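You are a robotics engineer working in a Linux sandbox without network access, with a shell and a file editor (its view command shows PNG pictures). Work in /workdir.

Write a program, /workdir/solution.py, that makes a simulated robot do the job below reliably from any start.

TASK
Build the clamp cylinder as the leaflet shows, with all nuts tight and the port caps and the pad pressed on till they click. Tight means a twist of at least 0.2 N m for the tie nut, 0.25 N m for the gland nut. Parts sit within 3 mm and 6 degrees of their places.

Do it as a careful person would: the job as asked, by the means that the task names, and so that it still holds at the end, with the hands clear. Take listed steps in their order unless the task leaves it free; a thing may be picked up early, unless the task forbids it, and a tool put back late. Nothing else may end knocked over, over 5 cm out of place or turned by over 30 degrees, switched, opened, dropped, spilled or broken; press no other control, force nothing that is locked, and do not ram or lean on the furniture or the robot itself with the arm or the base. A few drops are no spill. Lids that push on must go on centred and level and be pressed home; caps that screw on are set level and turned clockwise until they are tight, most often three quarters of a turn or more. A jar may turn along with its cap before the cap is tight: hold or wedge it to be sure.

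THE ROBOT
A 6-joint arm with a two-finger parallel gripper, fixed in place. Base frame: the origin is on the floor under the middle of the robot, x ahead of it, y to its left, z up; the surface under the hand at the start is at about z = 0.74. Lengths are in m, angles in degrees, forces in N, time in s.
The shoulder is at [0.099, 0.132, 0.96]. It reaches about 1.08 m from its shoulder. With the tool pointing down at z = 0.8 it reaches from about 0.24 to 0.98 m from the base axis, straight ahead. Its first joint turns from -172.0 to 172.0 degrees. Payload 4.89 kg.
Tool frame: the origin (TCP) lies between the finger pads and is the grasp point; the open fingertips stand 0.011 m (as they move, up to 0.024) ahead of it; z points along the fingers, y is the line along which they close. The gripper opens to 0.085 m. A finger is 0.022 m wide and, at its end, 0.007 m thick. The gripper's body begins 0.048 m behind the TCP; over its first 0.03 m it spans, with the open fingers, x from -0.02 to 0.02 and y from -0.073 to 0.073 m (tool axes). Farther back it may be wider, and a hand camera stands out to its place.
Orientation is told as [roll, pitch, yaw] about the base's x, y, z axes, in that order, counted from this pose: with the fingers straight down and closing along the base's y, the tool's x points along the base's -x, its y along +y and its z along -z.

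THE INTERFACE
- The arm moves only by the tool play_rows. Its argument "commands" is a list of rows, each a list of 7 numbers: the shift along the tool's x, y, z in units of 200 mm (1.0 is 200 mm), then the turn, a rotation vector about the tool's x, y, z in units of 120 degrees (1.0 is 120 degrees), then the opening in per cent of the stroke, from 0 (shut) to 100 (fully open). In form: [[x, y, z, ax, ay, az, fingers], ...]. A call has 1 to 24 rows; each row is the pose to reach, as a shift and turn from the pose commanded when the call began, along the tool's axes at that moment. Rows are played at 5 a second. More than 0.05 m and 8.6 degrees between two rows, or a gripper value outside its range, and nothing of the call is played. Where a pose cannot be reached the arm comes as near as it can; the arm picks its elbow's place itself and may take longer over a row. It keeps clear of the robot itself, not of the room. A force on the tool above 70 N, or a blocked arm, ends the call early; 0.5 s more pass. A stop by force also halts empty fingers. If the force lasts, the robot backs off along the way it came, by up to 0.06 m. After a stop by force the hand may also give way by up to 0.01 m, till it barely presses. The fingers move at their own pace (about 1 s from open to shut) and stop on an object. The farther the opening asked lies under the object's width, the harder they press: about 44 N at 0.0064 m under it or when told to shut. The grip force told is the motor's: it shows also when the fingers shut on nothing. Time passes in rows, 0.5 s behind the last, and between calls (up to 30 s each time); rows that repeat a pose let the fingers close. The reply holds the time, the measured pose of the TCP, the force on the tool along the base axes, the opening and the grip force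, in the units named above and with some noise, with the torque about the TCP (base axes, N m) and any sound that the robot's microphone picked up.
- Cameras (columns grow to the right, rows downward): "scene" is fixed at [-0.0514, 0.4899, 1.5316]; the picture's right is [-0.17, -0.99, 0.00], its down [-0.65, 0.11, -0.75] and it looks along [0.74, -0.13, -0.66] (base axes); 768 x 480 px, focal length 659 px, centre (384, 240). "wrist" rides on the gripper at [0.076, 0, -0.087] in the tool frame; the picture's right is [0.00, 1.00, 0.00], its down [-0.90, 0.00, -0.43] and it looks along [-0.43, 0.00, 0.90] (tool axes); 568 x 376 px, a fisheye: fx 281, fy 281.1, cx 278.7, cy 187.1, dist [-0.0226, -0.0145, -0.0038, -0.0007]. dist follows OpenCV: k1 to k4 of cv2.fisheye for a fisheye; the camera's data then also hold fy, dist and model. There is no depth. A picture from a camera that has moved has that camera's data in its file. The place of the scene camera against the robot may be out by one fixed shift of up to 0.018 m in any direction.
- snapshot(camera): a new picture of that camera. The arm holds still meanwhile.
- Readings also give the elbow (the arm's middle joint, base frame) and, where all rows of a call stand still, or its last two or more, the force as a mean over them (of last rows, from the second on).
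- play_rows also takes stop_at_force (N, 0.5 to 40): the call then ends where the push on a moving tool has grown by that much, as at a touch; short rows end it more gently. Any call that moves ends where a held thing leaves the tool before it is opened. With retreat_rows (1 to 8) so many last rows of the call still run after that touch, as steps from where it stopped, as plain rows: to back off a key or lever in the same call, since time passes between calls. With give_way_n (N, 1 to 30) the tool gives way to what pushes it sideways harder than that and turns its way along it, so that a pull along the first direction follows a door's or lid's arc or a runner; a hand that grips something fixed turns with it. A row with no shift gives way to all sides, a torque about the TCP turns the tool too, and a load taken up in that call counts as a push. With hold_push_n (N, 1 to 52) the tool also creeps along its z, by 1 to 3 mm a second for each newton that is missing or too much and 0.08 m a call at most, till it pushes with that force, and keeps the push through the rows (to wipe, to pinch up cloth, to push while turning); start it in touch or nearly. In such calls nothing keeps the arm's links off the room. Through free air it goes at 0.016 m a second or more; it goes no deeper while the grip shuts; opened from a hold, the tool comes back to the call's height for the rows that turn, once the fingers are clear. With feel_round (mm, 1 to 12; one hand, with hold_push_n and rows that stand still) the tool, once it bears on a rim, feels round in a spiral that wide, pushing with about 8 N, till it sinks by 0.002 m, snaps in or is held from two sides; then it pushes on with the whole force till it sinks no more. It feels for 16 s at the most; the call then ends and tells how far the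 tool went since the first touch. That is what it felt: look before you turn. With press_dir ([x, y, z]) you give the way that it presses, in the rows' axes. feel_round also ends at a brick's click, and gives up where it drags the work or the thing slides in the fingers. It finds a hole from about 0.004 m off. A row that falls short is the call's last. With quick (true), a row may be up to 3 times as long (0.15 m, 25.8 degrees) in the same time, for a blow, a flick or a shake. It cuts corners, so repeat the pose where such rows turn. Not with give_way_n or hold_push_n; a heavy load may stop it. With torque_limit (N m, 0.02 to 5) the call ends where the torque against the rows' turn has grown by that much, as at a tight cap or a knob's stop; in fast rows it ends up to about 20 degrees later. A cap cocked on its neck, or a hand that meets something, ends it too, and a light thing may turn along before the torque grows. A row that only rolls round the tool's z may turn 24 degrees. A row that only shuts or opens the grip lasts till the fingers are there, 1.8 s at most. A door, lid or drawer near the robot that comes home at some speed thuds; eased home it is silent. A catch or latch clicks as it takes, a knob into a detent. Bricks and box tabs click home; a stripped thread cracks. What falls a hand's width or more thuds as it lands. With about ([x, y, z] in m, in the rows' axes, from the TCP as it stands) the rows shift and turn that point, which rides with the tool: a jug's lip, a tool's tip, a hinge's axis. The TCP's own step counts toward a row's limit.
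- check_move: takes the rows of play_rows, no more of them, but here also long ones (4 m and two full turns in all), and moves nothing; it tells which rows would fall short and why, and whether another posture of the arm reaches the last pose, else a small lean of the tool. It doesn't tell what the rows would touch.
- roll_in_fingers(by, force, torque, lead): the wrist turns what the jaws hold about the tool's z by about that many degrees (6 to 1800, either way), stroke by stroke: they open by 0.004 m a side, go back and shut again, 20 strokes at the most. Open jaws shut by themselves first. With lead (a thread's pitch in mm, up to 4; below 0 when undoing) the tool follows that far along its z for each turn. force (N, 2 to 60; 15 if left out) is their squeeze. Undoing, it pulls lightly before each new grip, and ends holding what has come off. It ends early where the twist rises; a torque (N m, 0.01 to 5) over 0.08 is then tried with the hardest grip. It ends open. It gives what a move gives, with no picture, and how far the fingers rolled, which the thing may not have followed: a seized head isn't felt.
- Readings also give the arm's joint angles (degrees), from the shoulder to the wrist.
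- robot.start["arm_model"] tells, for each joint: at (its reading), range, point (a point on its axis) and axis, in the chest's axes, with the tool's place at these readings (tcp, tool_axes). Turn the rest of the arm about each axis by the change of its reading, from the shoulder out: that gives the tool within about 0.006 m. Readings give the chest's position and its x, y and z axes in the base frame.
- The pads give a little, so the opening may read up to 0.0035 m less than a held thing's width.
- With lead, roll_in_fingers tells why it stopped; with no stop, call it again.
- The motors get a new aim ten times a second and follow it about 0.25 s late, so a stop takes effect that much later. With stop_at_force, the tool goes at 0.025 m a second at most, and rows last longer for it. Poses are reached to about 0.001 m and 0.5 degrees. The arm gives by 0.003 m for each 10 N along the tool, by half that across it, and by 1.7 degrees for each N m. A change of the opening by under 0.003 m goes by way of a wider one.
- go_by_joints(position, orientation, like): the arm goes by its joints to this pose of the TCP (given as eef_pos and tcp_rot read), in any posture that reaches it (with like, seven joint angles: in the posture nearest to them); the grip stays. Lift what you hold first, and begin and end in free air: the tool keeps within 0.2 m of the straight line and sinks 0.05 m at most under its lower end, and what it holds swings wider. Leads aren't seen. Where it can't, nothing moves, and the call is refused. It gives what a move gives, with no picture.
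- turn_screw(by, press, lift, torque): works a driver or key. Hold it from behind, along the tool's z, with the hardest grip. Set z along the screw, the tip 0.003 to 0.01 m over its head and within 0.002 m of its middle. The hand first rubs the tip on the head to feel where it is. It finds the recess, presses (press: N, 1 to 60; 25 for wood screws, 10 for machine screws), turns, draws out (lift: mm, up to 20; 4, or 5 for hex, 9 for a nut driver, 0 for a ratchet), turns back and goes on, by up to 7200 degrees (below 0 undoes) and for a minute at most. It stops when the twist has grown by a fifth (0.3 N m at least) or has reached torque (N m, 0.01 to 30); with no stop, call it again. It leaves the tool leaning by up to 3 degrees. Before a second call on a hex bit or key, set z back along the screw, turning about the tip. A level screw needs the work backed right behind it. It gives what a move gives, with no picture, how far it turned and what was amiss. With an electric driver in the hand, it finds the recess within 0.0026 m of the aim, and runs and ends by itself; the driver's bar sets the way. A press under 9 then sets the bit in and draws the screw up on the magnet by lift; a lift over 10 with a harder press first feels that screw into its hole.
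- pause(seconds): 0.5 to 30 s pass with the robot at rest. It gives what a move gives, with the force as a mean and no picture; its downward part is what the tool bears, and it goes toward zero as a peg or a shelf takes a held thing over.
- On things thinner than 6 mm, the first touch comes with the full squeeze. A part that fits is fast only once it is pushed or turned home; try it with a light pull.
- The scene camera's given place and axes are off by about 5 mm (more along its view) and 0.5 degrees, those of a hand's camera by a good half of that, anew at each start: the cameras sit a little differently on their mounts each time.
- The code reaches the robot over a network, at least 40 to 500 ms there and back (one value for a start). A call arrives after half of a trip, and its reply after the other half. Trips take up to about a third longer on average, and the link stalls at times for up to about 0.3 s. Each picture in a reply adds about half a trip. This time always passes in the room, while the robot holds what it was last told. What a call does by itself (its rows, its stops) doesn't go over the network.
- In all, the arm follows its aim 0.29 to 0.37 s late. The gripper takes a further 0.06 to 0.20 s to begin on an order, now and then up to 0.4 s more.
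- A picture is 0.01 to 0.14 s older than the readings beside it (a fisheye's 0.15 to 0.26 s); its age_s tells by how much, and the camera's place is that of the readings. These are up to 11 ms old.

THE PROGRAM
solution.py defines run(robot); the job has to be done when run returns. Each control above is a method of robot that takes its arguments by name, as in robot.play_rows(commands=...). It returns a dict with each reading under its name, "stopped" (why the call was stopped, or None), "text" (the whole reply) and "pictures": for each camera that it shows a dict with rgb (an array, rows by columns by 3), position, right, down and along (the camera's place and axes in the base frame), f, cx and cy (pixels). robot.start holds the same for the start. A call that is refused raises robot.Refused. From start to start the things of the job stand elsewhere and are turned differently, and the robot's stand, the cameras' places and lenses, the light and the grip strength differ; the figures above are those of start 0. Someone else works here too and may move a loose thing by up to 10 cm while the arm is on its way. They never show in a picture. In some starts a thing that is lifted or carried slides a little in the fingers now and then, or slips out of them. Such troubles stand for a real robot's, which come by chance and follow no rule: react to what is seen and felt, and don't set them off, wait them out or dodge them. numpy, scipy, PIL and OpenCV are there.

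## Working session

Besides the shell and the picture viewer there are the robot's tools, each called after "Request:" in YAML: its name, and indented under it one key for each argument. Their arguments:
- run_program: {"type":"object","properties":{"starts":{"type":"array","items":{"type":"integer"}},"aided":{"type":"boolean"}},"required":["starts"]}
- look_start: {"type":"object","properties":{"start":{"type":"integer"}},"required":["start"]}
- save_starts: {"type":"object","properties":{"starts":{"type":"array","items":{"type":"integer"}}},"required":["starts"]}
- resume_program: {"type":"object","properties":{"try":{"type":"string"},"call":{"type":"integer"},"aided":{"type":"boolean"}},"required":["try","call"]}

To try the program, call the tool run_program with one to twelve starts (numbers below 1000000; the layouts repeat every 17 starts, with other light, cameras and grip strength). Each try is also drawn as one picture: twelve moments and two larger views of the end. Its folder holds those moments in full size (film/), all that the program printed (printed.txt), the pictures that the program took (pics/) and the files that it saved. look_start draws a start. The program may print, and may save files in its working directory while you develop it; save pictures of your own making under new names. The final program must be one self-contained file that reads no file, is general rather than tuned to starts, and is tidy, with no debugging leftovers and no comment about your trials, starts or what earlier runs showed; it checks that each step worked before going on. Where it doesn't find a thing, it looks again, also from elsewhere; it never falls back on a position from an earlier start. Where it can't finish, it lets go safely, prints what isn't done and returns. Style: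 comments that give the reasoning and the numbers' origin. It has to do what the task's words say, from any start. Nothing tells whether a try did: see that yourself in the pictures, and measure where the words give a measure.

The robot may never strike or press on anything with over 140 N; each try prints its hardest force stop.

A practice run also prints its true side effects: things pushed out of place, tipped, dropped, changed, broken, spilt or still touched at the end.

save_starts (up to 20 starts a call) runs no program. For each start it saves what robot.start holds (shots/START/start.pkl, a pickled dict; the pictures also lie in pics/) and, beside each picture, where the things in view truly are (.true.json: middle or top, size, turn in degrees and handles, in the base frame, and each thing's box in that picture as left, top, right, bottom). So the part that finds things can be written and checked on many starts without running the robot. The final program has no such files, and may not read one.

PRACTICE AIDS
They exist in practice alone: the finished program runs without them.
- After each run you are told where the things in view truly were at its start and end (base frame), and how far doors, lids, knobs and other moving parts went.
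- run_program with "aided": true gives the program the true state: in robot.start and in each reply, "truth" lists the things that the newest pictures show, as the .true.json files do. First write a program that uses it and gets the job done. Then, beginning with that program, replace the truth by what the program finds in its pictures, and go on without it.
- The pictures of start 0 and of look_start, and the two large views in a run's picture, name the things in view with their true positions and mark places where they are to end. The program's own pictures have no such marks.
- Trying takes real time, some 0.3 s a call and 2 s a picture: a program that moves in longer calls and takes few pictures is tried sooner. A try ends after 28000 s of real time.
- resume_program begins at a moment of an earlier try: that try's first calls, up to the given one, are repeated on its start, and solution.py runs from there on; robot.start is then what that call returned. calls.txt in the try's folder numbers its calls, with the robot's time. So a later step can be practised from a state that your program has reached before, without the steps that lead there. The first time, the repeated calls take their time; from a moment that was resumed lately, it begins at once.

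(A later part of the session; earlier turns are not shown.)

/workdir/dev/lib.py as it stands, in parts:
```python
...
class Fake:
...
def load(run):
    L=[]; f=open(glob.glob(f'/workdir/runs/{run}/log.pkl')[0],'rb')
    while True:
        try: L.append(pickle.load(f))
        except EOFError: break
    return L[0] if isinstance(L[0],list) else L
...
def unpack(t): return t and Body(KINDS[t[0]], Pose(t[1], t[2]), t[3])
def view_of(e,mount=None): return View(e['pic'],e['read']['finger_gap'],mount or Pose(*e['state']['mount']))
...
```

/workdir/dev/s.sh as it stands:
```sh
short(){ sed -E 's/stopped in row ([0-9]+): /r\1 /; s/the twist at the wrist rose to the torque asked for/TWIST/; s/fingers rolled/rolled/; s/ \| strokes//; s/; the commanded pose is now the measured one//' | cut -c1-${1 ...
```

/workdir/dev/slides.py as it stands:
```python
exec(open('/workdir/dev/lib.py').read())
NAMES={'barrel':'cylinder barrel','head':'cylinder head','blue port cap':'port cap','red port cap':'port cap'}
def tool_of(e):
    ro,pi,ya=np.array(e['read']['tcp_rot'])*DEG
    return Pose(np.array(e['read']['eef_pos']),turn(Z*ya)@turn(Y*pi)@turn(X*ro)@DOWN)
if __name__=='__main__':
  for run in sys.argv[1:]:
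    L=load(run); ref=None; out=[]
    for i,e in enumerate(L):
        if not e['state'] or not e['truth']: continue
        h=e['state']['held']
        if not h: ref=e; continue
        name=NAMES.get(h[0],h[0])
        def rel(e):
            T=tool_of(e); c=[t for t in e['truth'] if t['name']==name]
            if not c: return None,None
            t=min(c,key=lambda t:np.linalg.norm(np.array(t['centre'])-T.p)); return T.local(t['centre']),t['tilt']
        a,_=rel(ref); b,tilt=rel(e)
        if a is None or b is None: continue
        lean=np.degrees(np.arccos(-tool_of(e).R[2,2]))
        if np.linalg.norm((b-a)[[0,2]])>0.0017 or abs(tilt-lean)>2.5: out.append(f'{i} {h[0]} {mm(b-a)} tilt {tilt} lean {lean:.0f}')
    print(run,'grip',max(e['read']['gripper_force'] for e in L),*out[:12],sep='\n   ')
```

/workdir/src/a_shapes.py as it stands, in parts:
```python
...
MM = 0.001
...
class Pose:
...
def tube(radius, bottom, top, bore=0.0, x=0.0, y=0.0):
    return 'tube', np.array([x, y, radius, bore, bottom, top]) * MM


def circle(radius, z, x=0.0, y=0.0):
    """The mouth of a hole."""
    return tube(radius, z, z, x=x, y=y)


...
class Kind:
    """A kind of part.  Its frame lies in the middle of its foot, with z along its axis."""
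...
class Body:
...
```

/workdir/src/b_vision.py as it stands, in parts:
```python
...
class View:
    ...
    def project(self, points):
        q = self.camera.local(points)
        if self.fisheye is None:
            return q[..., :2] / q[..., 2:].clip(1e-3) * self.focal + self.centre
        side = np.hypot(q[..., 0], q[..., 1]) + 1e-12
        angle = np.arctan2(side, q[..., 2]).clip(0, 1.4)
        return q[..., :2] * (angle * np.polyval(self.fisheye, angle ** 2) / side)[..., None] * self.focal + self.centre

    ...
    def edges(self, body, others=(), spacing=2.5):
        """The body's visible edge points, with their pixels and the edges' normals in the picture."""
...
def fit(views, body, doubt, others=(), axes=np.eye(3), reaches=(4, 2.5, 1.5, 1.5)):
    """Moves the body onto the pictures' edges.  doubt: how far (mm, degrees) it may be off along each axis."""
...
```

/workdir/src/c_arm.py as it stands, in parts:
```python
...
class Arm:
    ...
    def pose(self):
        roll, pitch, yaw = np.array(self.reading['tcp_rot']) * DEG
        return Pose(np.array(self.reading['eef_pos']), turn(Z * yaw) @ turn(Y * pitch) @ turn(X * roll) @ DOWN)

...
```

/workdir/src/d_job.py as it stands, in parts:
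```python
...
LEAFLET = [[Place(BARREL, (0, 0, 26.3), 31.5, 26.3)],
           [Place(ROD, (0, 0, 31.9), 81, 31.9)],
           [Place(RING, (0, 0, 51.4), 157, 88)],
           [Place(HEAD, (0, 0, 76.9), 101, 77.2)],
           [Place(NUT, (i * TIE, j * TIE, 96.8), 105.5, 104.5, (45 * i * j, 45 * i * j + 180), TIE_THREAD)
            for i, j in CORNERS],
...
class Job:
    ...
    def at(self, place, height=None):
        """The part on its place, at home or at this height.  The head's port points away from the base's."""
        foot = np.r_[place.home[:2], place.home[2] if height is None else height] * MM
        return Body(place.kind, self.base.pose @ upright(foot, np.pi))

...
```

```bash
cd /workdir && for s in 0 13; do echo "== $s"; grep "#" runs/017_start$s/trace.txt | grep -v "fits\|confirm\|grasp\|true stop" | cut -c1-150 | awk '/true held/{printf "[%s %s T%s g%s] ",$4,$5,$10,$12;next}{print}' | sed -n 12,220p; done; for s in 0 3 8 13; do grep -v "#\|snap" runs/017_start$s/trace.txt | awk '{for(i=1;i<=NF;i++) if($i=="g"){if($(i+2)>m)m=$(i+2)}; t=$2} END{print "grip",m,t}'; grep -c snap runs/017_start$s/trace.txt; done
```

```text
== 0
   # find_at tie nut [39.1, 39.0, 97.6] 0.7 0.96
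   # in hand [0.1, -0.3, -0.2] 0.55
   # find_at tie nut [-38.8, -39.3, 97.1] 0.56 0.96
   # in hand [0.2, -0.2, 1.2] 0.49
   # find_at tie nut [-38.9, 39.2, 97.8] 0.72 0.96
   # in hand [0.2, -0.2, 0.9] 0.5
   # find_at tie nut [39.7, -39.1, 98.3] 0.61 0.96
[True 88.0 T0.16 g24.2]    # did up 324.2
[False 19.0 T0.02 g25.2] [False 11.0 T0.11 g25.7] [True 6.0 T0.16 g25.7]    # did up 144.1
[True 46.0 T0.18 g25.4]    # did up 244.8
[True -46.0 T0.19 g25.8]    # did up 816.1
[True 88.0 T0.34 g24.0]    # did up 5.6
[True -88.0 T0.36 g25.2]    # did up 121.0
[True 14.0 T0.31 g25.2]    # did up 30.8
[True -105.0 T0.4 g24.5]    # did up 80.9
[True 88.0 T0.31 g24.0]    # did up 4.6
[True -115.0 T0.34 g25.2]    # did up 25.9
[True 12.0 T0.35 g24.2]    # did up 0.6
[True -107.0 T0.31 g24.0]    # did up 5.6
[True 89.0 T0.31 g24.0]    # did up 5.0
[True -122.0 T0.32 g24.0]    # did up 5.4
[True 11.0 T0.36 g24.3]    # did up 5.3
[True -107.0 T0.33 g23.8]    # did up 5.0
   # find_at tie nut [39.2, 39.3, 97.3] 0.71 0.96
   # find_at tie nut [-39.0, -39.2, 96.7] 0.54 0.96
   # find_at tie nut [-39.2, 39.4, 97.2] 0.73 0.96
   # find_at tie nut [39.0, -38.7, 96.8] 0.59 0.96
   # in hand [0.1, -0.2, 1.3] 0.24
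   # TROUBLE it has slid in the fingers
   # survey 6 [] missing []
   # in hand [-0.0, -0.0, 1.3] 0.24
   # TROUBLE it has slid in the fingers
   # survey 6 [] missing []
   # in hand [0.0, 0.3, 0.9] 0.26
   # find_at blue port cap [76.4, 0.2, 28.8] 0.44 0.97
   # in hand [-0.1, -0.2, -0.7] 0.4
   # find_at red port cap [-76.8, 1.2, 99.7] 0.5 0.95
   # in hand [0.2, -0.1, 0.1] 0.52
   # find_at gland bush [-0.2, 0.5, 95.7] 0.6 0.93
   # in hand [0.3, -0.1, -0.8] 0.57
   # find_at wiper [0.0, 0.5, 119.2] 0.49 0.93
   # in hand [0.2, 0.0, 0.9] 0.5
   # find_at gland nut [-0.6, 0.8, 105.5] 0.66 0.96
[True -111.0 T0.2 g46.0]    # did up 481.9
[True -123.0 T0.43 g45.6]    # did up 11.1
   # find_at gland nut [-0.3, 0.8, 103.8] 0.65 0.96
   # in hand [-0.1, -0.2, 0.1] 0.53
   # find_at clamp pad [0.1, 0.5, 149.2] 0.59 0.58
   # find_at blue port cap [76.4, -0.2, 28.8] 0.43 0.97
   # find_at red port cap [-76.2, 1.1, 99.6] 0.5 0.92
   # find_at clamp pad [0.2, 0.6, 149.0] 0.6 0.56
== 13
   # find_at tie nut [39.3, 39.2, 97.8] 0.68 0.96
   # in hand [0.1, -0.0, 0.5] 0.53
   # find_at tie nut [-38.5, -39.3, 97.2] 0.52 0.96
   # examined [-5.5, 115.2] tie nut tilt 0 at [-5.9, 115.7, 7.7] score 0.56 close 0.43 colour 0.98
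   # in hand [0.1, 0.7, -1.2] 0.64
   # find_at tie nut [-39.6, 38.5, 97.0] 0.54 0.96
   # in hand [0.0, 0.4, 0.3] 0.51
   # find_at tie nut [39.5, -38.4, 97.2] 0.58 0.96
[True 130.0 T0.16 g25.6]    # did up 342.6
[True 177.0 T0.17 g25.6]    # did up 128.8
[True -25.0 T0.19 g24.3]    # did up 227.9
[True -115.0 T0.16 g23.8]    # did up 255.8
[True 131.0 T0.35 g25.7]    # did up 0.3
[True 77.0 T0.35 g24.0]    # did up 121.8
[True -63.0 T0.31 g25.6]    # did up 43.0
[True -165.0 T0.39 g24.4]    # did up 57.1
[True 131.0 T0.47 g24.7]    # did up 0.1
[False 47.0 T0.2 g24.2] [True 44.0 T0.34 g25.3]    # did up 36.6
[True -66.0 T0.34 g25.6]    # did up 4.0
[True -170.0 T0.34 g24.0]    # did up 9.6
[True 131.0 T0.39 g24.3]    # did up 0.6
[True 36.0 T0.4 g25.0]    # did up 8.7
[True -67.0 T0.33 g25.2]    # did up 1.5
[True -172.0 T0.32 g24.0]    # did up 6.7
   # find_at tie nut [39.7, 39.3, 97.3] 0.69 0.96
   # find_at tie nut [-38.3, -39.2, 96.9] 0.49 0.96
   # find_at tie nut [-39.4, 38.5, 97.0] 0.57 0.96
   # find_at tie nut [39.2, -38.1, 96.7] 0.58 0.96
   # in hand [0.0, 0.1, 1.1] 0.2
   # TROUBLE it has slid in the fingers
   # survey 6 [] missing []
   # in hand [0.0, 0.3, -0.4] 0.19
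   # TROUBLE it has slid in the fingers
   # survey 6 [] missing []
   # in hand [-0.0, 0.1, 0.8] 0.22
   # TROUBLE it has slid in the fingers
   # survey 6 [] missing []
   # in hand [0.0, 0.4, 0.6] 0.26
   # find_at blue port cap [76.2, 0.1, 29.0] 0.45 0.97
   # in hand [0.0, 0.6, -0.2] 0.3
   # find_at red port cap [-76.5, 0.5, 100.3] 0.54 0.87
   # TROUBLE it slipped out of the fingers
   # survey 3 [('gland bush', 0.55)] missing []
   # examined [-262.4, -120.1] gland bush tilt 0 at [-261.2, -118.6, 12.0] score 0.49 close 0.30 colour 0.96
   # in hand [0.1, 0.2, 0.3] 0.53
   # find_at gland bush [-0.3, 0.7, 96.1] 0.57 0.97
   # in hand [-0.1, 0.2, -0.6] 0.57
   # find_at wiper [-0.2, 0.8, 118.8] 0.49 0.87
   # in hand [-0.4, 0.7, 1.1] 0.53
   # find_at gland nut [-0.1, 1.1, 106.0] 0.68 0.96
[True 152.0 T0.21 g45.5]    # did up 496.8
[False 143.0 T0.11 g45.6] [True 144.0 T0.38 g46.0]    # did up 15.4
   # find_at gland nut [0.0, 1.2, 104.4] 0.68 0.95
   # in hand [-0.1, 0.0, 0.4] 0.49
   # find_at clamp pad [0.3, 0.3, 148.8] 0.56 0.44
   # find_at blue port cap [76.2, 0.1, 29.1] 0.48 0.97
   # find_at red port cap [-76.4, 0.4, 100.1] 0.55 0.87
   # find_at clamp pad [-0.2, 0.2, 148.6] 0.56 0.39
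grip 45 t1892/2861
131
grip 26 t2612/4674
230
grip 25 t1290/1636
168
grip 35 t1972/2984
152
```

```bash
cd /workdir && cat > dev/times.py <<'EOF'
import sys,re
for run in sys.argv[1:]:
    t=(0,0); last=(0,0); out=[]
    for l in open(f'/workdir/runs/{run}/trace.txt'):
        m=re.match(r'\d+ t(\d+)/(\d+)',l)
        if m: t=(int(m[1]),int(m[2]))
        elif re.match(r'\s+# (find_at|survey|base|did up)',l):
            out.append('%s %d/%d'%(' '.join(l.split()[1:3]).replace('find_at ','')[:10],t[0]-last[0],t[1]-last[1])); last=t
    print(run,'; '.join(out))
EOF
python3 dev/times.py 017_start0 017_start3; source dev/s.sh; awk '/grasp tie nut/{c++} c==2' runs/017_start0/trace.txt | short 170 | head -90
```

```text
017_start0 base [742. 18/26; survey 0 16/19; barrel 47/90; piston 28/45; stop 31/45; head 27/32; tie 127/172; tie 128/175; tie 138/186; tie 110/112; did up 79/149; did up 98/179; did up 77/103; did up 180/263; did up 19/24; did up 45/58; did up 36/43; did up 43/52; did up 20/26; did up 37/74; did up 18/29; did up 21/31; did up 22/27; did up 22/34; did up 21/36; did up 19/22; tie 4/2; tie 2/3; tie 3/3; tie 2/2; survey 6 40/50; survey 6 40/51; blue 29/42; red 30/53; gland 32/44; wiper 26/32; gland 82/131; did up 108/279; did up 21/45; gland 5/5; clamp 25/43; blue 5/7; red 5/6; clamp 3/6
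017_start3 base [330. 19/26; survey 0 16/19; barrel 51/93; survey 12 32/46; piston 53/68; stop 32/36; head 40/55; tie 134/190; tie 174/238; tie 182/212; tie 134/172; did up 80/111; did up 46/62; did up 86/154; did up 87/135; did up 43/53; did up 76/122; did up 23/36; did up 47/93; did up 21/22; did up 55/107; did up 29/39; did up 54/134; did up 23/44; did up 56/114; did up 32/58; did up 30/47; did up 24/31; did up 52/86; did up 26/34; did up 134/345; did up 21/36; did up 30/56; did up 22/41; did up 23/40; tie 5/5; tie 2/3; tie 3/5; tie 2/4; blue 35/53; red 34/58; gland 36/52; wiper 31/52; gland 84/153; did up 117/396; did up 27/56; did up 22/42; gland 3/2; clamp 34/39; blue 5/5; red 5/5; clamp 3/6; tie 83/281; gland 91/297
   # grasp tie nut 0 [210, 0, 0] 0
142 t298/434 play 10  tcp [251.7, 54.0, 88.4] [-0.1, -0.2, 29.7] F [0.5, -0.5, -0.2] T [-0.01, -0.0, 0.01] g 41.7 0 
143 snap 30
   # confirm tie nut [0.1, -0.4, 0.0] 0.59 0.96 1.0
144 t300/438 play 6  tcp [252.2, 53.3, 80.8] [-0.1, -0.3, 29.7] F [0.2, -0.2, 0.8] T [-0.01, -0.0, 0.02] g 41.7 0 
145 t303/441 play 13 stop_at_f=5 tcp [252.1, 53.4, 28.3] [-0.1, -0.3, 29.7] F [-0.1, -0.6, 0.1] T [-0.01, 0.03, -0.02] g 41.7 0 
146 snap 31
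   # confirm tie nut [-0.2, -0.2, 0.0] 0.63 0.96 1.0
147 t305/445 play 2  tcp [252.1, 53.4, 28.5] [-0.1, -0.3, 29.7] F [-0.1, -0.1, 0.1] T [-0.04, 0.02, 0.0] g 24.1 44 
148 t307/448 play 5  foot [252.7, 54.7, 173.1] [-0.1, -0.3, 29.7] F [-1.0, 0.6, -0.6] T [0.03, -0.01, 0.01] g 24.1 44 
149 t310/453 play 11  foot [-40.3, -39.7, 120.9] [-0.3, -0.3, 59.7] F [0.6, 1.1, -1.2] T [-0.03, -0.0, -0.02] g 24.1 43 
150 snap 32
   # in hand [0.1, -0.3, -0.2] 0.55
151 t312/459 play 8  foot [-39.8, -39.3, 110.1] [-0.3, -0.3, 59.7] F [0.9, 0.2, -1.1] T [0.01, 0.0, 0.02] g 24.1 44 
152 t314/461 play 8 stop_at_f=6 foot [-39.2, -38.9, 104.7] [-0.1, -0.3, 59.7] F [-1.4, 0.7, -4.2] T [-0.02, 0.06, 0.01] g 24.1 44 r4 FORCE
153 t315/464 play 2  foot [-39.1, -38.9, 106.6] [-0.1, -0.3, 59.7] F [-0.0, 0.4, -0.6] T [-0.01, -0.01, -0.01] g 24.1 44 
154 t316/465 play 3 stop_at_f=10 foot [-39.3, -38.7, 104.5] [-0.1, -0.3, 59.7] F [-0.1, -0.3, 0.8] T [0.03, 0.03, -0.01] g 24.1 44 
155 t320/472 play 16 torque_li=0.15 foot [-39.1, -38.0, 104.2] [-0.2, -0.2, -60.7] F [3.7, 3.3, 0.0] T [-0.01, 0.04, 0.04] g 24.1 44 
156 t321/474 play 2  foot [-39.1, -37.9, 104.2] [-0.1, -0.2, -60.8] F [1.3, -2.4, -1.5] T [-0.04, 0.01, 0.0] g 24.1 44 
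157 t323/476 play 9 stop_at_f=4 foot [-39.0, -37.9, 104.2] [-0.2, -0.2, -60.8] F [0.6, 0.6, -1.0] T [-0.02, 0.01, -0.03] g 24.1 44 r4 FORCE
158 t324/478 play 2  foot [-39.0, -37.9, 104.2] [-0.2, -0.2, -60.7] F [-0.2, 0.6, 0.2] T [-0.02, 0.02, -0.05] g 24.1 44 
159 t325/479 play 2  tcp [-39.9, -38.1, 132.7] [-0.2, -0.2, -60.7] F [-0.1, -0.2, 0.0] T [0.02, -0.02, 0.03] g 33.3 0 
160 t327/480 play 2  tcp [-39.7, -38.7, 132.5] [0.2, 0.2, -60.2] F [0.1, -0.1, 0.2] T [0.02, 0.01, 0.03] g 33.3 0 
161 t330/484 play 11  tcp [-38.8, -38.5, 132.0] [0.1, -0.2, 59.9] F [1.4, 0.7, 0.5] T [0.06, -0.13, -0.01] g 25.7 16 
162 t332/488 play 7 torque_li=0.15 tcp [-38.8, -38.5, 131.6] [0.1, 0.2, -60.5] F [2.3, 1.8, -1.3] T [-0.04, 0.01, 0.02] g 25.7 16 
163 t336/491 play 11  tcp [-38.7, -38.7, 132.6] [0.1, -0.1, 59.8] F [1.2, 0.6, 0.2] T [-0.01, 0.02, 0.02] g 25.7 21 
164 t338/494 play 7 torque_li=0.15 tcp [-38.7, -38.7, 132.2] [-0.1, 0.1, -60.2] F [3.0, 2.2, 0.3] T [-0.02, -0.04, 0.02] g 25.7 20 
165 t342/497 play 11  tcp [-38.8, -38.7, 131.9] [0.2, 0.1, 59.9] F [1.3, 0.5, 0.0] T [0.0, -0.07, -0.01] g 23.8 8 
166 t344/500 play 7 torque_li=0.15 tcp [-38.8, -38.5, 131.4] [0.0, -0.1, -60.3] F [2.6, 2.2, 0.1] T [0.05, -0.09, 0.03] g 23.8 8 
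167 t347/503 play 11  tcp [-39.0, -38.6, 131.3] [0.2, -0.1, 59.9] F [1.4, 0.8, 0.4] T [0.04, -0.04, 0.0] g 25.7 16 
168 t350/506 play 7 torque_li=0.15 tcp [-38.9, -38.5, 130.9] [0.1, 0.0, -60.5] F [2.5, 2.6, 0.0] T [-0.01, -0.0, 0.04] g 25.7 18 
169 t353/508 play 11  tcp [-38.8, -38.7, 131.6] [0.2, 0.2, 59.8] F [1.4, 0.8, 0.2] T [-0.01, -0.02, -0.01] g 25.7 20 
170 t355/512 play 7 torque_li=0.15 tcp [-39.2, -38.5, 131.2] [-0.2, 0.1, -60.3] F [3.2, 2.6, -0.7] T [0.01, -0.03, 0.0] g 25.7 20 
171 t359/517 play 11  tcp [-38.7, -38.5, 130.3] [0.2, 0.1, 59.8] F [0.9, 0.5, 0.1] T [0.02, -0.05, -0.01] g 23.9 8 
172 t361/520 play 7 torque_li=0.15 tcp [-38.7, -38.5, 129.9] [-0.1, 0.1, -60.3] F [2.5, 1.6, -0.6] T [0.0, -0.03, 0.01] g 23.9 8 
173 t365/523 play 11  tcp [-38.6, -38.5, 130.1] [0.0, -0.1, 60.0] F [1.5, 0.8, 0.1] T [0.04, -0.13, 0.06] g 25.7 17 
174 t367/526 play 7 torque_li=0.15 tcp [-38.8, -38.3, 129.8] [0.0, 0.1, -60.4] F [2.8, 2.5, 0.3] T [-0.04, -0.02, 0.06] g 25.7 17 
175 t371/529 play 11  tcp [-38.8, -38.2, 129.7] [0.1, -0.2, 59.9] F [0.5, 0.3, 0.1] T [0.0, -0.01, -0.03] g 25.7 20 
176 t373/532 play 7 torque_li=0.15 tcp [-38.7, -38.5, 129.3] [0.0, 0.1, -60.3] F [2.0, 1.8, 0.5] T [-0.01, -0.04, 0.06] g 25.7 20 
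177 t376/536 play 11  tcp [-38.8, -38.7, 129.7] [0.2, 0.1, 59.9] F [1.0, 0.4, -0.0] T [0.01, -0.05, -0.02] g 24.0 8 
178 t379/540 play 7 torque_li=0.15 tcp [-38.8, -38.3, 129.3] [0.0, 0.0, -60.3] F [0.4, 1.0, -0.8] T [0.01, -0.02, -0.03] g 24.0 8 
179 t382/543 play 11  tcp [-38.8, -38.8, 128.6] [0.0, -0.3, 59.9] F [0.9, 0.5, 0.1] T [0.04, -0.12, 0.06] g 25.5 17 
180 t385/547 play 7 torque_li=0.15 tcp [-39.2, -38.2, 128.4] [0.1, -0.1, -60.3] F [0.1, 0.8, 0.0] T [-0.06, -0.0, 0.03] g 25.5 17 
181 t389/550 play 11  tcp [-38.8, -38.7, 129.6] [0.1, -0.2, 59.7] F [1.3, 0.8, 0.1] T [0.09, -0.16, -0.01] g 25.5 21 
182 t392/554 play 7 torque_li=0.15 tcp [-39.1, -38.4, 129.1] [0.0, 0.1, -60.1] F [2.0, 5.7, 1.9] T [0.0, -0.01, -0.02] g 25.5 20 
183 t396/558 play 11  tcp [-38.8, -39.3, 128.3] [0.1, -0.2, 59.8] F [0.5, 0.3, 0.2] T [-0.01, -0.05, -0.04] g 24.2 8 
184 t398/563 play 7 torque_li=0.15 tcp [-39.3, -38.2, 127.8] [0.1, -0.2, -60.2] F [-0.4, 0.9, 0.0] T [0.03, 0.0, -0.07] g 24.2 7 
185 t402/568 play 11  tcp [-38.8, -38.6, 128.3] [0.2, -0.4, 59.8] F [1.1, -0.3, -0.0] T [0.01, -0.03, -0.01] g 25.3 17 
186 t404/573 play 7 torque_li=0.15 tcp [-39.2, -38.4, 127.9] [0.2, -0.2, -60.3] F [-0.2, 1.1, -0.4] T [-0.01, 0.04, 0.0] g 25.3 17 
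187 t408/579 play 11  tcp [-38.8, -38.7, 127.4] [0.0, 0.0, 59.9] F [1.8, 1.2, 0.4] T [0.01, 0.03, -0.01] g 25.3 20 
188 t410/585 play 7 torque_li=0.15 tcp [-38.8, -38.5, 127.0] [-0.1, 0.0, -60.2] F [1.8, 3.5, 0.4] T [0.0, -0.03, -0.01] g 25.3 20 
189 t414/590 play 11  tcp [-38.7, -38.6, 127.1] [0.2, 0.1, 59.9] F [1.3, 0.9, 0.3] T [0.05, -0.05, 0.02] g 24.0 8 
190 t416/597 play 7 torque_li=0.15 tcp [-38.8, -38.5, 126.7] [-0.1, 0.2, -60.3] F [-0.7, -0.1, 0.3] T [0.03, 0.01, 0.01] g 24.0 8 
191 t417/599 play 2  tcp [-38.9, -38.4, 126.7] [0.1, 0.0, -60.3] F [0.2, 0.0, 0.0] T [-0.01, -0.0, -0.01] g 35.7 0 
192 t419/601 play 2  tcp [-39.2, -38.7, 157.7] [0.1, 0.0, -60.3] F [-0.7, -0.3, 0.1] T [-0.03, -0.01, 0.03] g 35.7 0 
193 t420/603 play 2  tcp [-39.0, -37.5, 195.2] [0.1, 0.0, -60.3] F [-0.3, -0.4, 0.0] T [-0.02, -0.04, 0.01] g 35.7 0 
194 t422/604 play 9  tcp [-39.8, -38.5, 195.3] [0.1, 0.0, -0.5] F [-0.2, 0.8, 0.2] T [-0.03, -0.0, 0.0] g 35.7 0 
195 snap 33
   # find_at tie nut [-38.8, -39.3, 97.1] 0.56 0.96
```

```bash
cd /workdir && grep -B1 "in hand" runs/017_start13/trace.txt | grep -v "^--" | paste - - | sed -n 9,14p; grep -B1 "in hand" runs/017_start0/trace.txt | grep -v "^--" | paste - - | sed -n 9,12p; cat dev/inhand.py dev/crop.py
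```

```text
669 snap 87	   # in hand [0.0, 0.1, 1.1] 0.2
692 snap 94	   # in hand [0.0, 0.3, -0.4] 0.19
715 snap 101	   # in hand [-0.0, 0.1, 0.8] 0.22
739 snap 108	   # in hand [0.0, 0.4, 0.6] 0.26
756 snap 112	   # in hand [0.0, 0.6, -0.2] 0.3
802 snap 125	   # in hand [0.1, 0.2, 0.3] 0.53
672 snap 84	   # in hand [0.1, -0.2, 1.3] 0.24
696 snap 91	   # in hand [-0.0, -0.0, 1.3] 0.24
719 snap 98	   # in hand [0.0, 0.3, 0.9] 0.26
737 snap 102	   # in hand [-0.1, -0.2, -0.7] 0.4
exec(open('/workdir/dev/slides.py').read().split("if __name__")[0])
rows=[]
for run in sys.argv[1:]:
    L=load(run); ref=None
    for i,e in enumerate(L):
        if not e['state'] or not e['truth']: continue
        h=e['state']['held']
        if not h: ref=e; continue
        name=NAMES.get(h[0],h[0])
        def rel(e):
            T=tool_of(e); c=[t for t in e['truth'] if t['name']==name]
            if not c: return None,None
            t=min(c,key=lambda t:np.linalg.norm(np.array(t['centre'])-T.p)); return T.local(t['centre']),t['tilt']
        a,_=rel(ref); b,tilt=rel(e)
        if a is None or b is None: continue
        T=tool_of(e); held=unpack(h); part=Body(held.kind,T@held.pose); v=[view_of(e)]
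        others=[unpack(t) for t in e['state']['mounted']]; ax=T.R
        near=best_shift(v,part,np.arange(-12,12.5)[:,None]*MM*ax[:,0],others); sx=fit(v,near,(2,1,0,0,0,3),others,ax)
        near=best_shift(v,part,np.arange(-4,16.5)[:,None]*MM*ax[:,2],others); sz=fit(v,near,(0.5,1,4,0,0,3),others,ax)
        print(run[-7:],i,h[0],'true',mm(b-a),tilt,'| x',mm((sx.pose.p-part.pose.p)@ax)[:2],round(sx.score,2),'| z',mm((sz.pose.p-part.pose.p)@ax),round(sz.score,2))
exec(open('/workdir/dev/lib.py').read())
# crop.py run:idx,idx:name ... -> crops round the true place of the named thing
ims=[]
for a in sys.argv[1:]:
    run,idx,name=a.split(':'); L=load(run)
    for i in map(int,idx.split(',')):
        e=L[i]; v=view_of(e); c=[t for t in e['truth'] if t['name']==name] if e['truth'] else []
        P=np.array(e['read']['eef_pos'])
        u=v.project(np.array(min(c,key=lambda t:np.linalg.norm(t['centre']-P)-0.05*(t['tilt']>30))['centre'])) if c else np.array([284,188])
        h=50; x,y=np.clip(u,h,[568-h,376-h]).astype(int)
        im=cv2.resize(v.rgb[y-h:y+h,x-h:x+h,::-1],(260,260),interpolation=cv2.INTER_CUBIC); cv2.putText(im,f'{run[-2:]}:{i}',(4,14),0,0.5,(0,255,255),1); ims.append(im[::1])
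while len(ims)%5: ims.append(ims[0]*0)
cv2.imwrite('/workdir/v/a.png',np.vstack([np.hstack(ims[i:i+5]) for i in range(0,len(ims),5)]))
```

```bash
cd /workdir && cat > dev/held.py <<'EOF'
exec(open('/workdir/dev/lib.py').read())
# held.py run:idx ... crops round the held part with its believed outline
ims=[]
for a in sys.argv[1:]:
    run,idx=a.split(':'); L=load(run)
    for i in map(int,idx.split(',')):
        e=L[i]; v=view_of(e); j=Job(Fake(0)); j.arm.reading=e['read']; j.held=unpack(e['state']['held']); b=j.carried
        u=v.project(b.middle); h=40; x,y=np.clip(u,h,[568-h,376-h]).astype(int); k=4
        im=cv2.resize(v.rgb[y-h:y+h,x-h:x+h,::-1],None,fx=k,fy=k,interpolation=cv2.INTER_CUBIC); im=np.uint8(255*(im/255)**0.7)
        for p in v.edges(b)[1]: cv2.circle(im,tuple(((p-[x-h,y-h]+0.5)*k).astype(int).tolist()),1,(0,255,255),-1)
        cv2.putText(im,f'{run[-2:]}:{i}',(4,14),0,0.5,(0,255,255),1); ims.append(im)
while len(ims)%4: ims.append(ims[0]*0)
cv2.imwrite('/workdir/v/a.png',np.vstack([np.hstack(ims[i:i+4]) for i in range(0,len(ims),4)]))
EOF
python3 dev/held.py 017_start13:87,94,108,112 017_start0:84,98,102,34
```

```text
Traceback (most recent call last):
  File "/workdir/dev/held.py", line 7, in <module>
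    e=L[i]; v=view_of(e); j=Job(Fake(0)); j.arm.reading=e['read']; j.held=unpack(e['state']['held']); b=j.carried
                                                                                                        ^^^^^^^^^
  File "<string>", line 1062, in carried
AttributeError: 'NoneType' object has no attribute 'kind'
```

View /workdir/v/a.png

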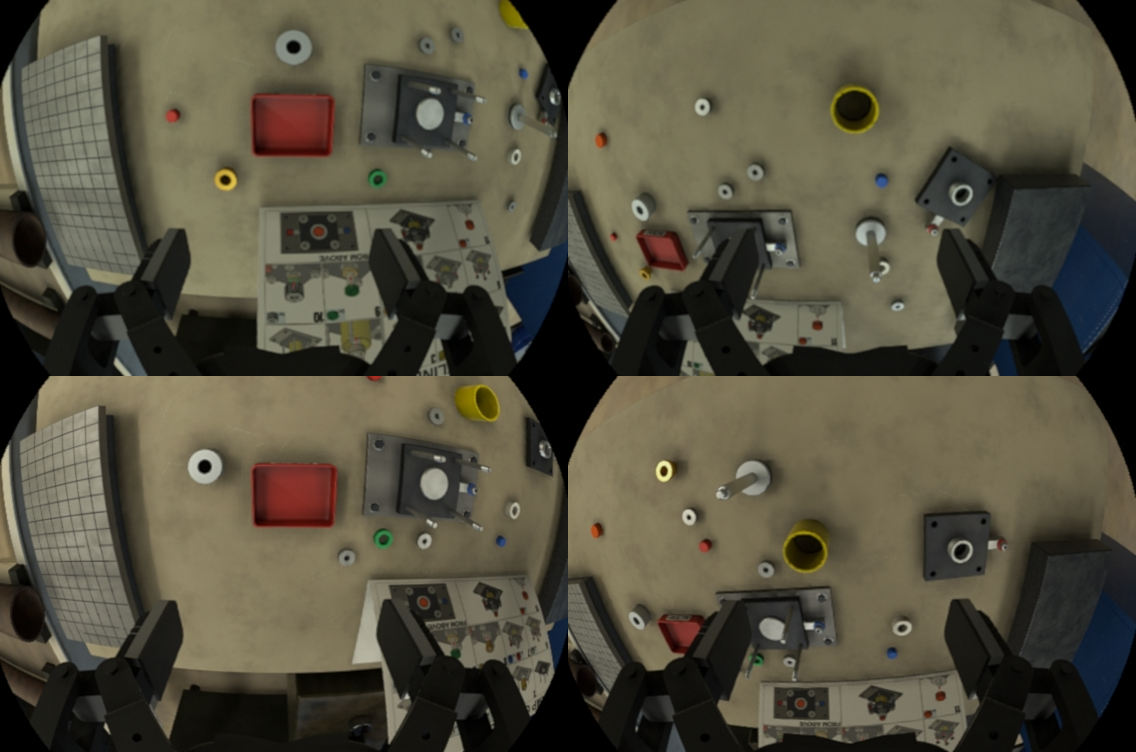

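```bash
cd /workdir && python3 dev/held.py 017_start13:87,94,108,112 017_start0:84,98,102,32
```

```text
(no output)
```

View /workdir/v/a.png

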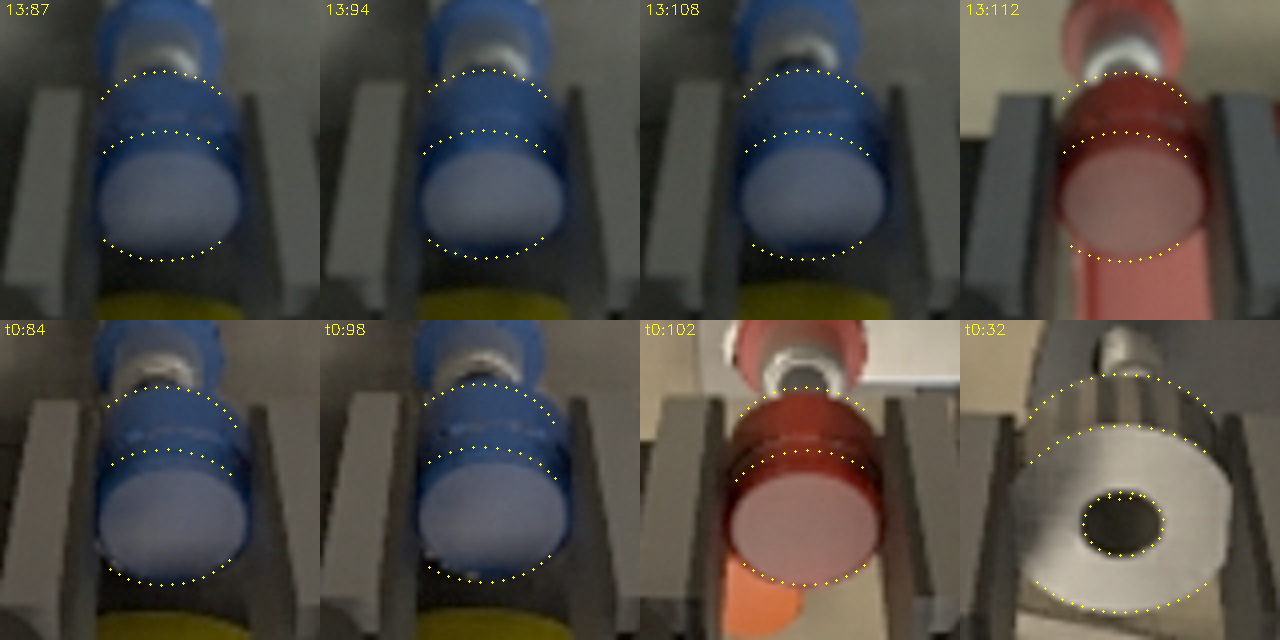

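```bash
cd /workdir && cat > /tmp/v.py <<'EOF'
exec(open('/workdir/dev/lib.py').read())
ims=[]
for run,idx in [('016_start1',(21,22,23,24,25)),('016_start11',(39,40,41,42,43))]:
    L=load(run)
    for i in idx:
        e=L[i]; v=view_of(e); P=np.array(e['read']['eef_pos']); t=min((t for t in e['truth'] if t['name']=='port cap'),key=lambda t:np.linalg.norm(t['centre']-P))
        u=v.project(np.array(t['centre'])); h=32; x,y=np.clip(u,h,[568-h,376-h]).astype(int)
        im=cv2.resize(v.rgb[y-h:y+h,x-h:x+h,::-1],(256,256),interpolation=cv2.INTER_CUBIC); ims.append(np.uint8(255*(im/255)**0.7))
cv2.imwrite('/workdir/v/a.png',np.vstack([np.hstack(ims[:5]),np.hstack(ims[5:])]))
EOF
python3 /tmp/v.py; cat dev/rings.py
```

```text
exec(open('/workdir/dev/lib.py').read())
def rings(run,idx,kind,tilt,yaw,guesses):
    L=load(run); views=[view_of(L[i]) for i in idx]; e=L[idx[-1]]
    b=min((unpack(t) for t in e['state']['loose'] if t[0]==kind.name),key=lambda b:abs(b.tilt-tilt*DEG)+np.linalg.norm(b.middle-e['read']['eef_pos']))
    b=resting(kind,b.ground,tilt*DEG,yaw*DEG)
    b=fit(views,best_shift(views,b,lattice(X,Y,6*MM,MM)),(3,3,1,0,0,5),reaches=(3,2,1.5,1.5))
    print(kind.name,tilt,'score',round(b.score,2),'ground',mm(b.ground))
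    for r,z in guesses:
        for it,reach in enumerate((3,2,1.5,1.5)):
            A=[];d=[]
            for v in views:
                h=heading(np.arange(60)*6*DEG); P=b.pose.world(h*r*MM+Z*z*MM); ok=~b.hides(P+unit(v.camera.p-P)*2*MM,v.camera.p); u=v.project(P); ok&=v.at(v.usable,u)
                t=unit(v.project(P+1e-4*np.cross(Z,h)@b.pose.R.T)-u); n=t[:,::-1]*[-1,1]; dist,s=v.nearest_edge(u,n,reach); ok&=s>3
                J=np.stack([((v.project(P+1e-5*m)-u)*n).sum(1)/1e-5*MM for m in (h@b.pose.R.T,b.pose.R[:,2])],1)
                A.append(J[ok]); d.append(-dist[ok])
            A=np.vstack(A); d=np.concatenate(d); st=robust_step(d,A,np.zeros(2),reach/4); r+=st[0]; z+=st[1]
        print('   r %.1f z %.1f n %d med %.2f'%(r,z,len(d),np.median(np.abs(d))))
if __name__=='__main__':
    rings('016_start14',[37,38,39,40],NUT,180,0,[(12.6,4.5),(8.5,0),(8.5,4.5),(4.3,0),(12.6,15.4)])
    rings('016_start14',[31,32,33,34],NUT,90,180,[(12.6,4.5),(8.5,0),(8.5,4.5),(4.3,0),(12.6,15.4),(4.3,15.4)])
    rings('016_start1',[22,23,24,25],RED_CAP,90,-105,[(9.2,0),(7,0),(9.2,9.5),(9.2,13.8)])
    rings('016_start11',[40,41,42,43],BLUE_CAP,90,-60,[(9.2,0),(7,0),(9.2,9.5),(9.2,13.8)])
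    G=Kind('gland nut','steel',[tube(22.4,0,31.8,18.5),tube(22.4,28,31.8,9.5)])
    rings('016_start1',[38,39,40,41],G,180,0,[(22.4,0),(18.5,0),(9.5,28),(22.4,31.8)])
    rings('016_start1',[32,33,34,35],G,90,60,[(22.4,0),(18.5,0),(22.4,28),(22.4,31.8),(9.5,31.8)])
    rings('016_start2',[12,13,14,15],BUSH,74,165,[(11.4,0),(8.8,0),(16.1,15.4),(16.1,24),(8.8,24)])
    rings('016_start2',[34],PAD,0,0,[(14.4,7),(14.4,15.7)])
```

View /workdir/v/a.png

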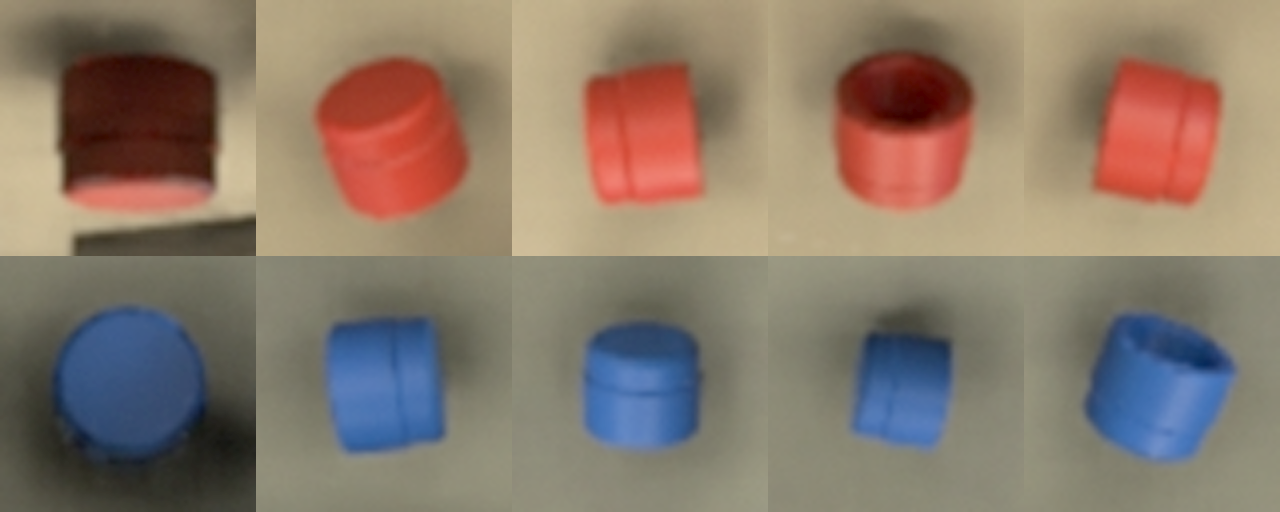

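```bash
cd /workdir && cat > /tmp/c.py <<'EOF'
exec(open('/workdir/dev/lib.py').read())
data={'hand':[], 'conf':[], 'at':[], 'surv':[]}
for run in ('017_start0','017_start13','017_start3'):
    L=load(run); tr=open(f'/workdir/runs/{run}/trace.txt').read().splitlines(); j=Job(Fake(0))
    for a,l in zip(tr,tr[1:]):
        if ' snap ' not in a: continue
        i=int(a.split()[-1]); e=L[i]; st=e['state']
        if not st: continue
        j.arm.reading=e['read']; M=[unpack(t) for t in st['mounted']]
        if 'in hand' in l and 'cap' in st['held'][0]:
            j.held=unpack(st['held']); data['hand'].append(([view_of(e)],j.carried,M,j.arm.pose.R))
        if 'confirm' in l and 'cap' in l:
            data['conf'].append(([view_of(e)],min((unpack(t) for t in st['loose'] if 'cap' in t[0]),key=lambda b:np.linalg.norm(b.middle-j.arm.pose.p)),M,np.eye(3)))
        if 'find_at' in l and 'cap' in l:
            j.base=M[0]; data['at'].append(([view_of(e)],j.at(LEAFLET[5]['red' in l]),[m for m in M if 'cap' not in m.kind.name],np.eye(3)))
    for t in L[10]['state']['loose']:
        if 'cap' in t[0]: data['surv'].append(([view_of(e,Pose(*L[10]['state']['mount'])) for e in L[6:10]],unpack(t),[],np.eye(3)))
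for name,sol in [('old',[tube(9.2,0.5,13.8)]),('a',[tube(8.7,0.5,14)]),('b',[tube(9.2,0.5,13),circle(8.2,14.2)]),('c',[tube(8.4,13,14.2),tube(9.2,0.5,12.6)]),('d',[tube(8.5,9.5,14.2),tube(9.2,0.5,9.5)]),('e',[tube(8.9,9.5,14.2),tube(9.3,0.5,9.5)]),('f',[tube(8.8,0.5,14.4)])]:
    out=name
    for key,doubt in (('hand',(0.5,1,4,0,0,3)),('conf',(3,3,0,0,0,0)),('at',(1.5,1.5,2,0,0,0)),('surv',(3,3,0,0,0,0))):
        K=Kind('c','blue',sol); R=[(fit(v,Body(K,b.pose),doubt,M,ax),b) for v,b,M,ax in data[key]]
        s=np.array([r.score for r,b in R]); z=np.array([(r.pose.p-b.pose.p)[2]/MM for r,b in R])
        out+=' | %s %.2f min %.2f z %.1f+-%.1f'%(key,s.mean(),s.min(),z.mean(),z.std())
    print(out)
EOF
python3 /tmp/c.py
```

```text
Traceback (most recent call last):
  File "/tmp/c.py", line 7, in <module>
    i=int(a.split()[-1]); e=L[i]; st=e['state']
ValueError: invalid literal for int() with base 10: 'one'
```

```bash
cd /workdir && sed -i "s/if ' snap ' not in a: continue/if a.split()[1]!='snap': continue/" /tmp/c.py && python3 /tmp/c.py
```

```text
old | hand 0.27 min 0.14 z -0.7+-0.7 | conf 0.56 min 0.51 z 0.0+-0.0 | at 0.48 min 0.40 z -0.1+-0.3 | surv 0.47 min 0.40 z 0.0+-0.0
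a | hand 0.32 min 0.24 z -0.5+-0.6 | conf 0.51 min 0.46 z 0.0+-0.0 | at 0.47 min 0.43 z 0.2+-0.4 | surv 0.46 min 0.39 z 0.0+-0.0
b | hand 0.40 min 0.31 z 0.5+-0.8 | conf 0.57 min 0.52 z 0.0+-0.0 | at 0.52 min 0.44 z 0.5+-0.3 | surv 0.46 min 0.37 z 0.0+-0.0
c | hand 0.30 min 0.19 z 0.3+-0.8 | conf 0.55 min 0.49 z 0.0+-0.0 | at 0.51 min 0.45 z 0.3+-0.3 | surv 0.42 min 0.33 z 0.0+-0.0
d | hand 0.21 min 0.12 z -0.0+-0.6 | conf 0.46 min 0.41 z 0.0+-0.0 | at 0.46 min 0.41 z 0.4+-0.3 | surv 0.39 min 0.30 z 0.0+-0.0
e | hand 0.17 min 0.10 z -0.3+-0.9 | conf 0.47 min 0.42 z 0.0+-0.0 | at 0.46 min 0.40 z -0.0+-0.4 | surv 0.39 min 0.30 z 0.0+-0.0
f | hand 0.33 min 0.22 z -0.7+-0.6 | conf 0.54 min 0.48 z 0.0+-0.0 | at 0.48 min 0.41 z 0.1+-0.4 | surv 0.46 min 0.39 z 0.0+-0.0
```

```bash
cd /workdir && cat > /tmp/v.py <<'EOF'
exec(open('/workdir/dev/lib.py').read())
L=load('017_start8'); tr=open('/workdir/runs/017_start8/trace.txt').read().splitlines()
idx=[int(a.split()[-1]) for a in tr[:900] if a.split()[1]=='snap']
k=[n for n,l in enumerate(tr) if 'examined [-236.4, -55.7]' in l][0]; I=[int(a.split()[-1]) for a in tr[:k] if a.split()[1]=='snap'][-3:]; print(I)
print({(t['name'],tuple(t['size']),tuple(t['centre']),t['yaw']) for e in L for t in e['truth'] or [] if t['name'] in ('scrap tray','leaflet')})
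cv2.imwrite('/workdir/v/a.png',np.hstack([cv2.resize(L[i]['pic']['rgb'][:,120:450,::-1],None,fx=1.3,fy=1.3) for i in I]))
EOF
python3 /tmp/v.py; source dev/s.sh; grep -B6 -A3 "slipped" runs/017_start*/trace.txt | short 200
```

```text
[58, 59, 60]
{('leaflet', (0.42, 0.193, 0.265), (0.483, 0.925, 0.873), -2.0), ('scrap tray', (0.11, 0.085, 0.028), (0.63, 0.7, 0.754), 0.0), ('scrap tray', (0.11, 0.085, 0.028), (0.632, 0.709, 0.754), 6.0)}
runs/017_start13/trace.txt-771 t1580/2204 play 13 stop_at_f=5 tcp [-291.9, -108.1, 39.2] [-0.2, -11.9, 45.3] F [-0.7, 0.2, 0.2] T [0.02, 0.0, -0.02] g 48.9 0 
runs/017_start13/trace.txt-772 snap 115
runs/017_start13/trace.txt-   # confirm gland bush [0.1, 0.4, 0.0] 0.52 0.94 1.0
runs/017_start13/trace.txt-773 t1582/2209 play 2  tcp [-291.9, -108.1, 39.4] [-0.2, -11.9, 45.3] F [0.0, 0.1, 0.1] T [-0.0, 0.01, 0.01] g 32.3 34 
runs/017_start13/trace.txt-774 t1584/2212 play 2  foot [-294.6, -110.8, 19.4] [-0.2, -11.8, 45.3] F [-0.1, -0.3, -0.4] T [-0.0, 0.01, 0.05] g 32.3 34 
runs/017_start13/trace.txt-775 t1585/2214 play 2  foot [-264.7, -125.7, 19.6] [-0.2, -11.9, 45.3] F [0.0, -0.1, -0.2] T [-0.01, -0.04, 0.05] g 20.7 1 
runs/017_start13/trace.txt:   # TROUBLE it slipped out of the fingers
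runs/017_start13/trace.txt-776 t1587/2215 play 2  tcp [-261.8, -122.8, 58.5] [-0.2, -11.8, 45.3] F [0.1, 0.0, -0.1] T [0.02, -0.05, -0.02] g 42.8 0 
runs/017_start13/trace.txt-777 t1588/2216 play 2  tcp [-261.7, -122.9, 85.8] [-0.2, -11.9, 45.3] F [0.1, -0.2, -0.8] T [-0.01, -0.01, -0.02] g 42.8 0 
runs/017_start13/trace.txt-778 t1590/2218 play 6  tcp [-261.2, -122.3, 299.9] [-0.2, -11.9, 45.3] F [-0.3, -0.8, 0.1] T [0.03, -0.01, 0.01] g 42.8 0 
--
runs/017_start3/trace.txt-42 t93/150 play 2  tcp [13.8, 240.5, 161.1] [0.0, 0.0, 29.8] F [-0.2, 0.9, 0.1] T [0.02, 0.01, -0.01] g 31.6 0 
runs/017_start3/trace.txt-43 t96/153 play 13 stop_at_f=5 tcp [13.8, 241.1, 109.1] [0.0, 0.0, 29.8] F [0.6, -0.4, 0.0] T [-0.03, 0.01, -0.01] g 31.6 0 
runs/017_start3/trace.txt-44 snap 15
runs/017_start3/trace.txt-   # confirm piston rod [0.2, 0.1, 0.0] 0.62 0.95 1.0
runs/017_start3/trace.txt-45 t98/158 play 2  tcp [13.9, 240.9, 109.1] [0.0, 0.0, 30.0] F [0.2, -0.4, 0.0] T [-0.0, -0.01, -0.01] g 15.6 25 
runs/017_start3/trace.txt-46 t100/161 play 4  foot [15.0, 238.9, 127.4] [0.0, -0.1, 30.0] F [0.2, -0.8, -0.6] T [-0.02, 0.01, -0.04] g 0.0 20 
runs/017_start3/trace.txt:   # TROUBLE it slipped out of the fingers
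runs/017_start3/trace.txt-47 t101/162 play 2  foot [15.1, 239.1, 127.4] [0.0, 0.0, 30.0] F [0.0, 0.0, 0.4] T [-0.02, 0.0, -0.01] g 0.0 21 r1 the held thing left the tool
runs/017_start3/trace.txt-48 t102/163 play 2  tcp [16.0, 239.6, 236.5] [0.0, 0.0, 30.0] F [0.0, 0.1, 0.2] T [0.02, -0.02, 0.02] g 25.8 0 
runs/017_start3/trace.txt-49 t104/164 play 3  tcp [16.2, 240.1, 295.8] [0.0, 0.0, 30.0] F [-0.1, -0.8, -0.5] T [0.03, -0.02, 0.03] g 25.8 0 
--
runs/017_start8/trace.txt-324 t678/923 play 2  tcp [-227.0, 60.8, 80.9] [0.0, 0.1, 29.9] F [0.1, 0.1, -0.3] T [-0.0, -0.03, 0.01] g 42.3 0 
runs/017_start8/trace.txt-325 t681/925 play 13 stop_at_f=5 tcp [-228.3, 60.4, 28.3] [0.0, 0.1, 29.9] F [-0.4, -0.4, 0.8] T [-0.01, -0.01, -0.02] g 42.3 0 
runs/017_start8/trace.txt-326 snap 53
runs/017_start8/trace.txt-   # confirm tie nut [0.0, 0.0, 0.0] 0.6 0.96 1.0
runs/017_start8/trace.txt-327 t683/929 play 2  tcp [-228.4, 60.4, 28.4] [0.0, 0.1, 29.9] F [-0.0, -0.1, 0.1] T [-0.01, 0.01, 0.0] g 24.0 25 
runs/017_start8/trace.txt-328 t685/931 play 5  foot [-223.8, 60.2, 170.8] [0.0, 0.1, 29.9] F [-0.1, 0.1, 0.3] T [-0.04, -0.02, 0.01] g 0.0 19 heard: thud
runs/017_start8/trace.txt:   # TROUBLE it slipped out of the fingers
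runs/017_start8/trace.txt-329 t685/933 play 2  foot [-223.7, 60.1, 170.5] [0.0, 0.1, 29.9] F [-0.4, 0.6, -0.2] T [-0.03, -0.02, 0.0] g 0.0 19 r1 the held thing left the tool
runs/017_start8/trace.txt-330 t687/934 play 2  tcp [-224.8, 59.5, 198.9] [0.0, 0.1, 29.9] F [0.0, 0.1, 0.0] T [-0.01, 0.0, 0.01] g 35.8 0 
runs/017_start8/trace.txt-331 t688/935 play 2  tcp [-225.2, 59.2, 229.9] [0.0, 0.1, 29.9] F [0.3, -0.3, 0.2] T [0.03, -0.01, -0.03] g 35.8 0 
```

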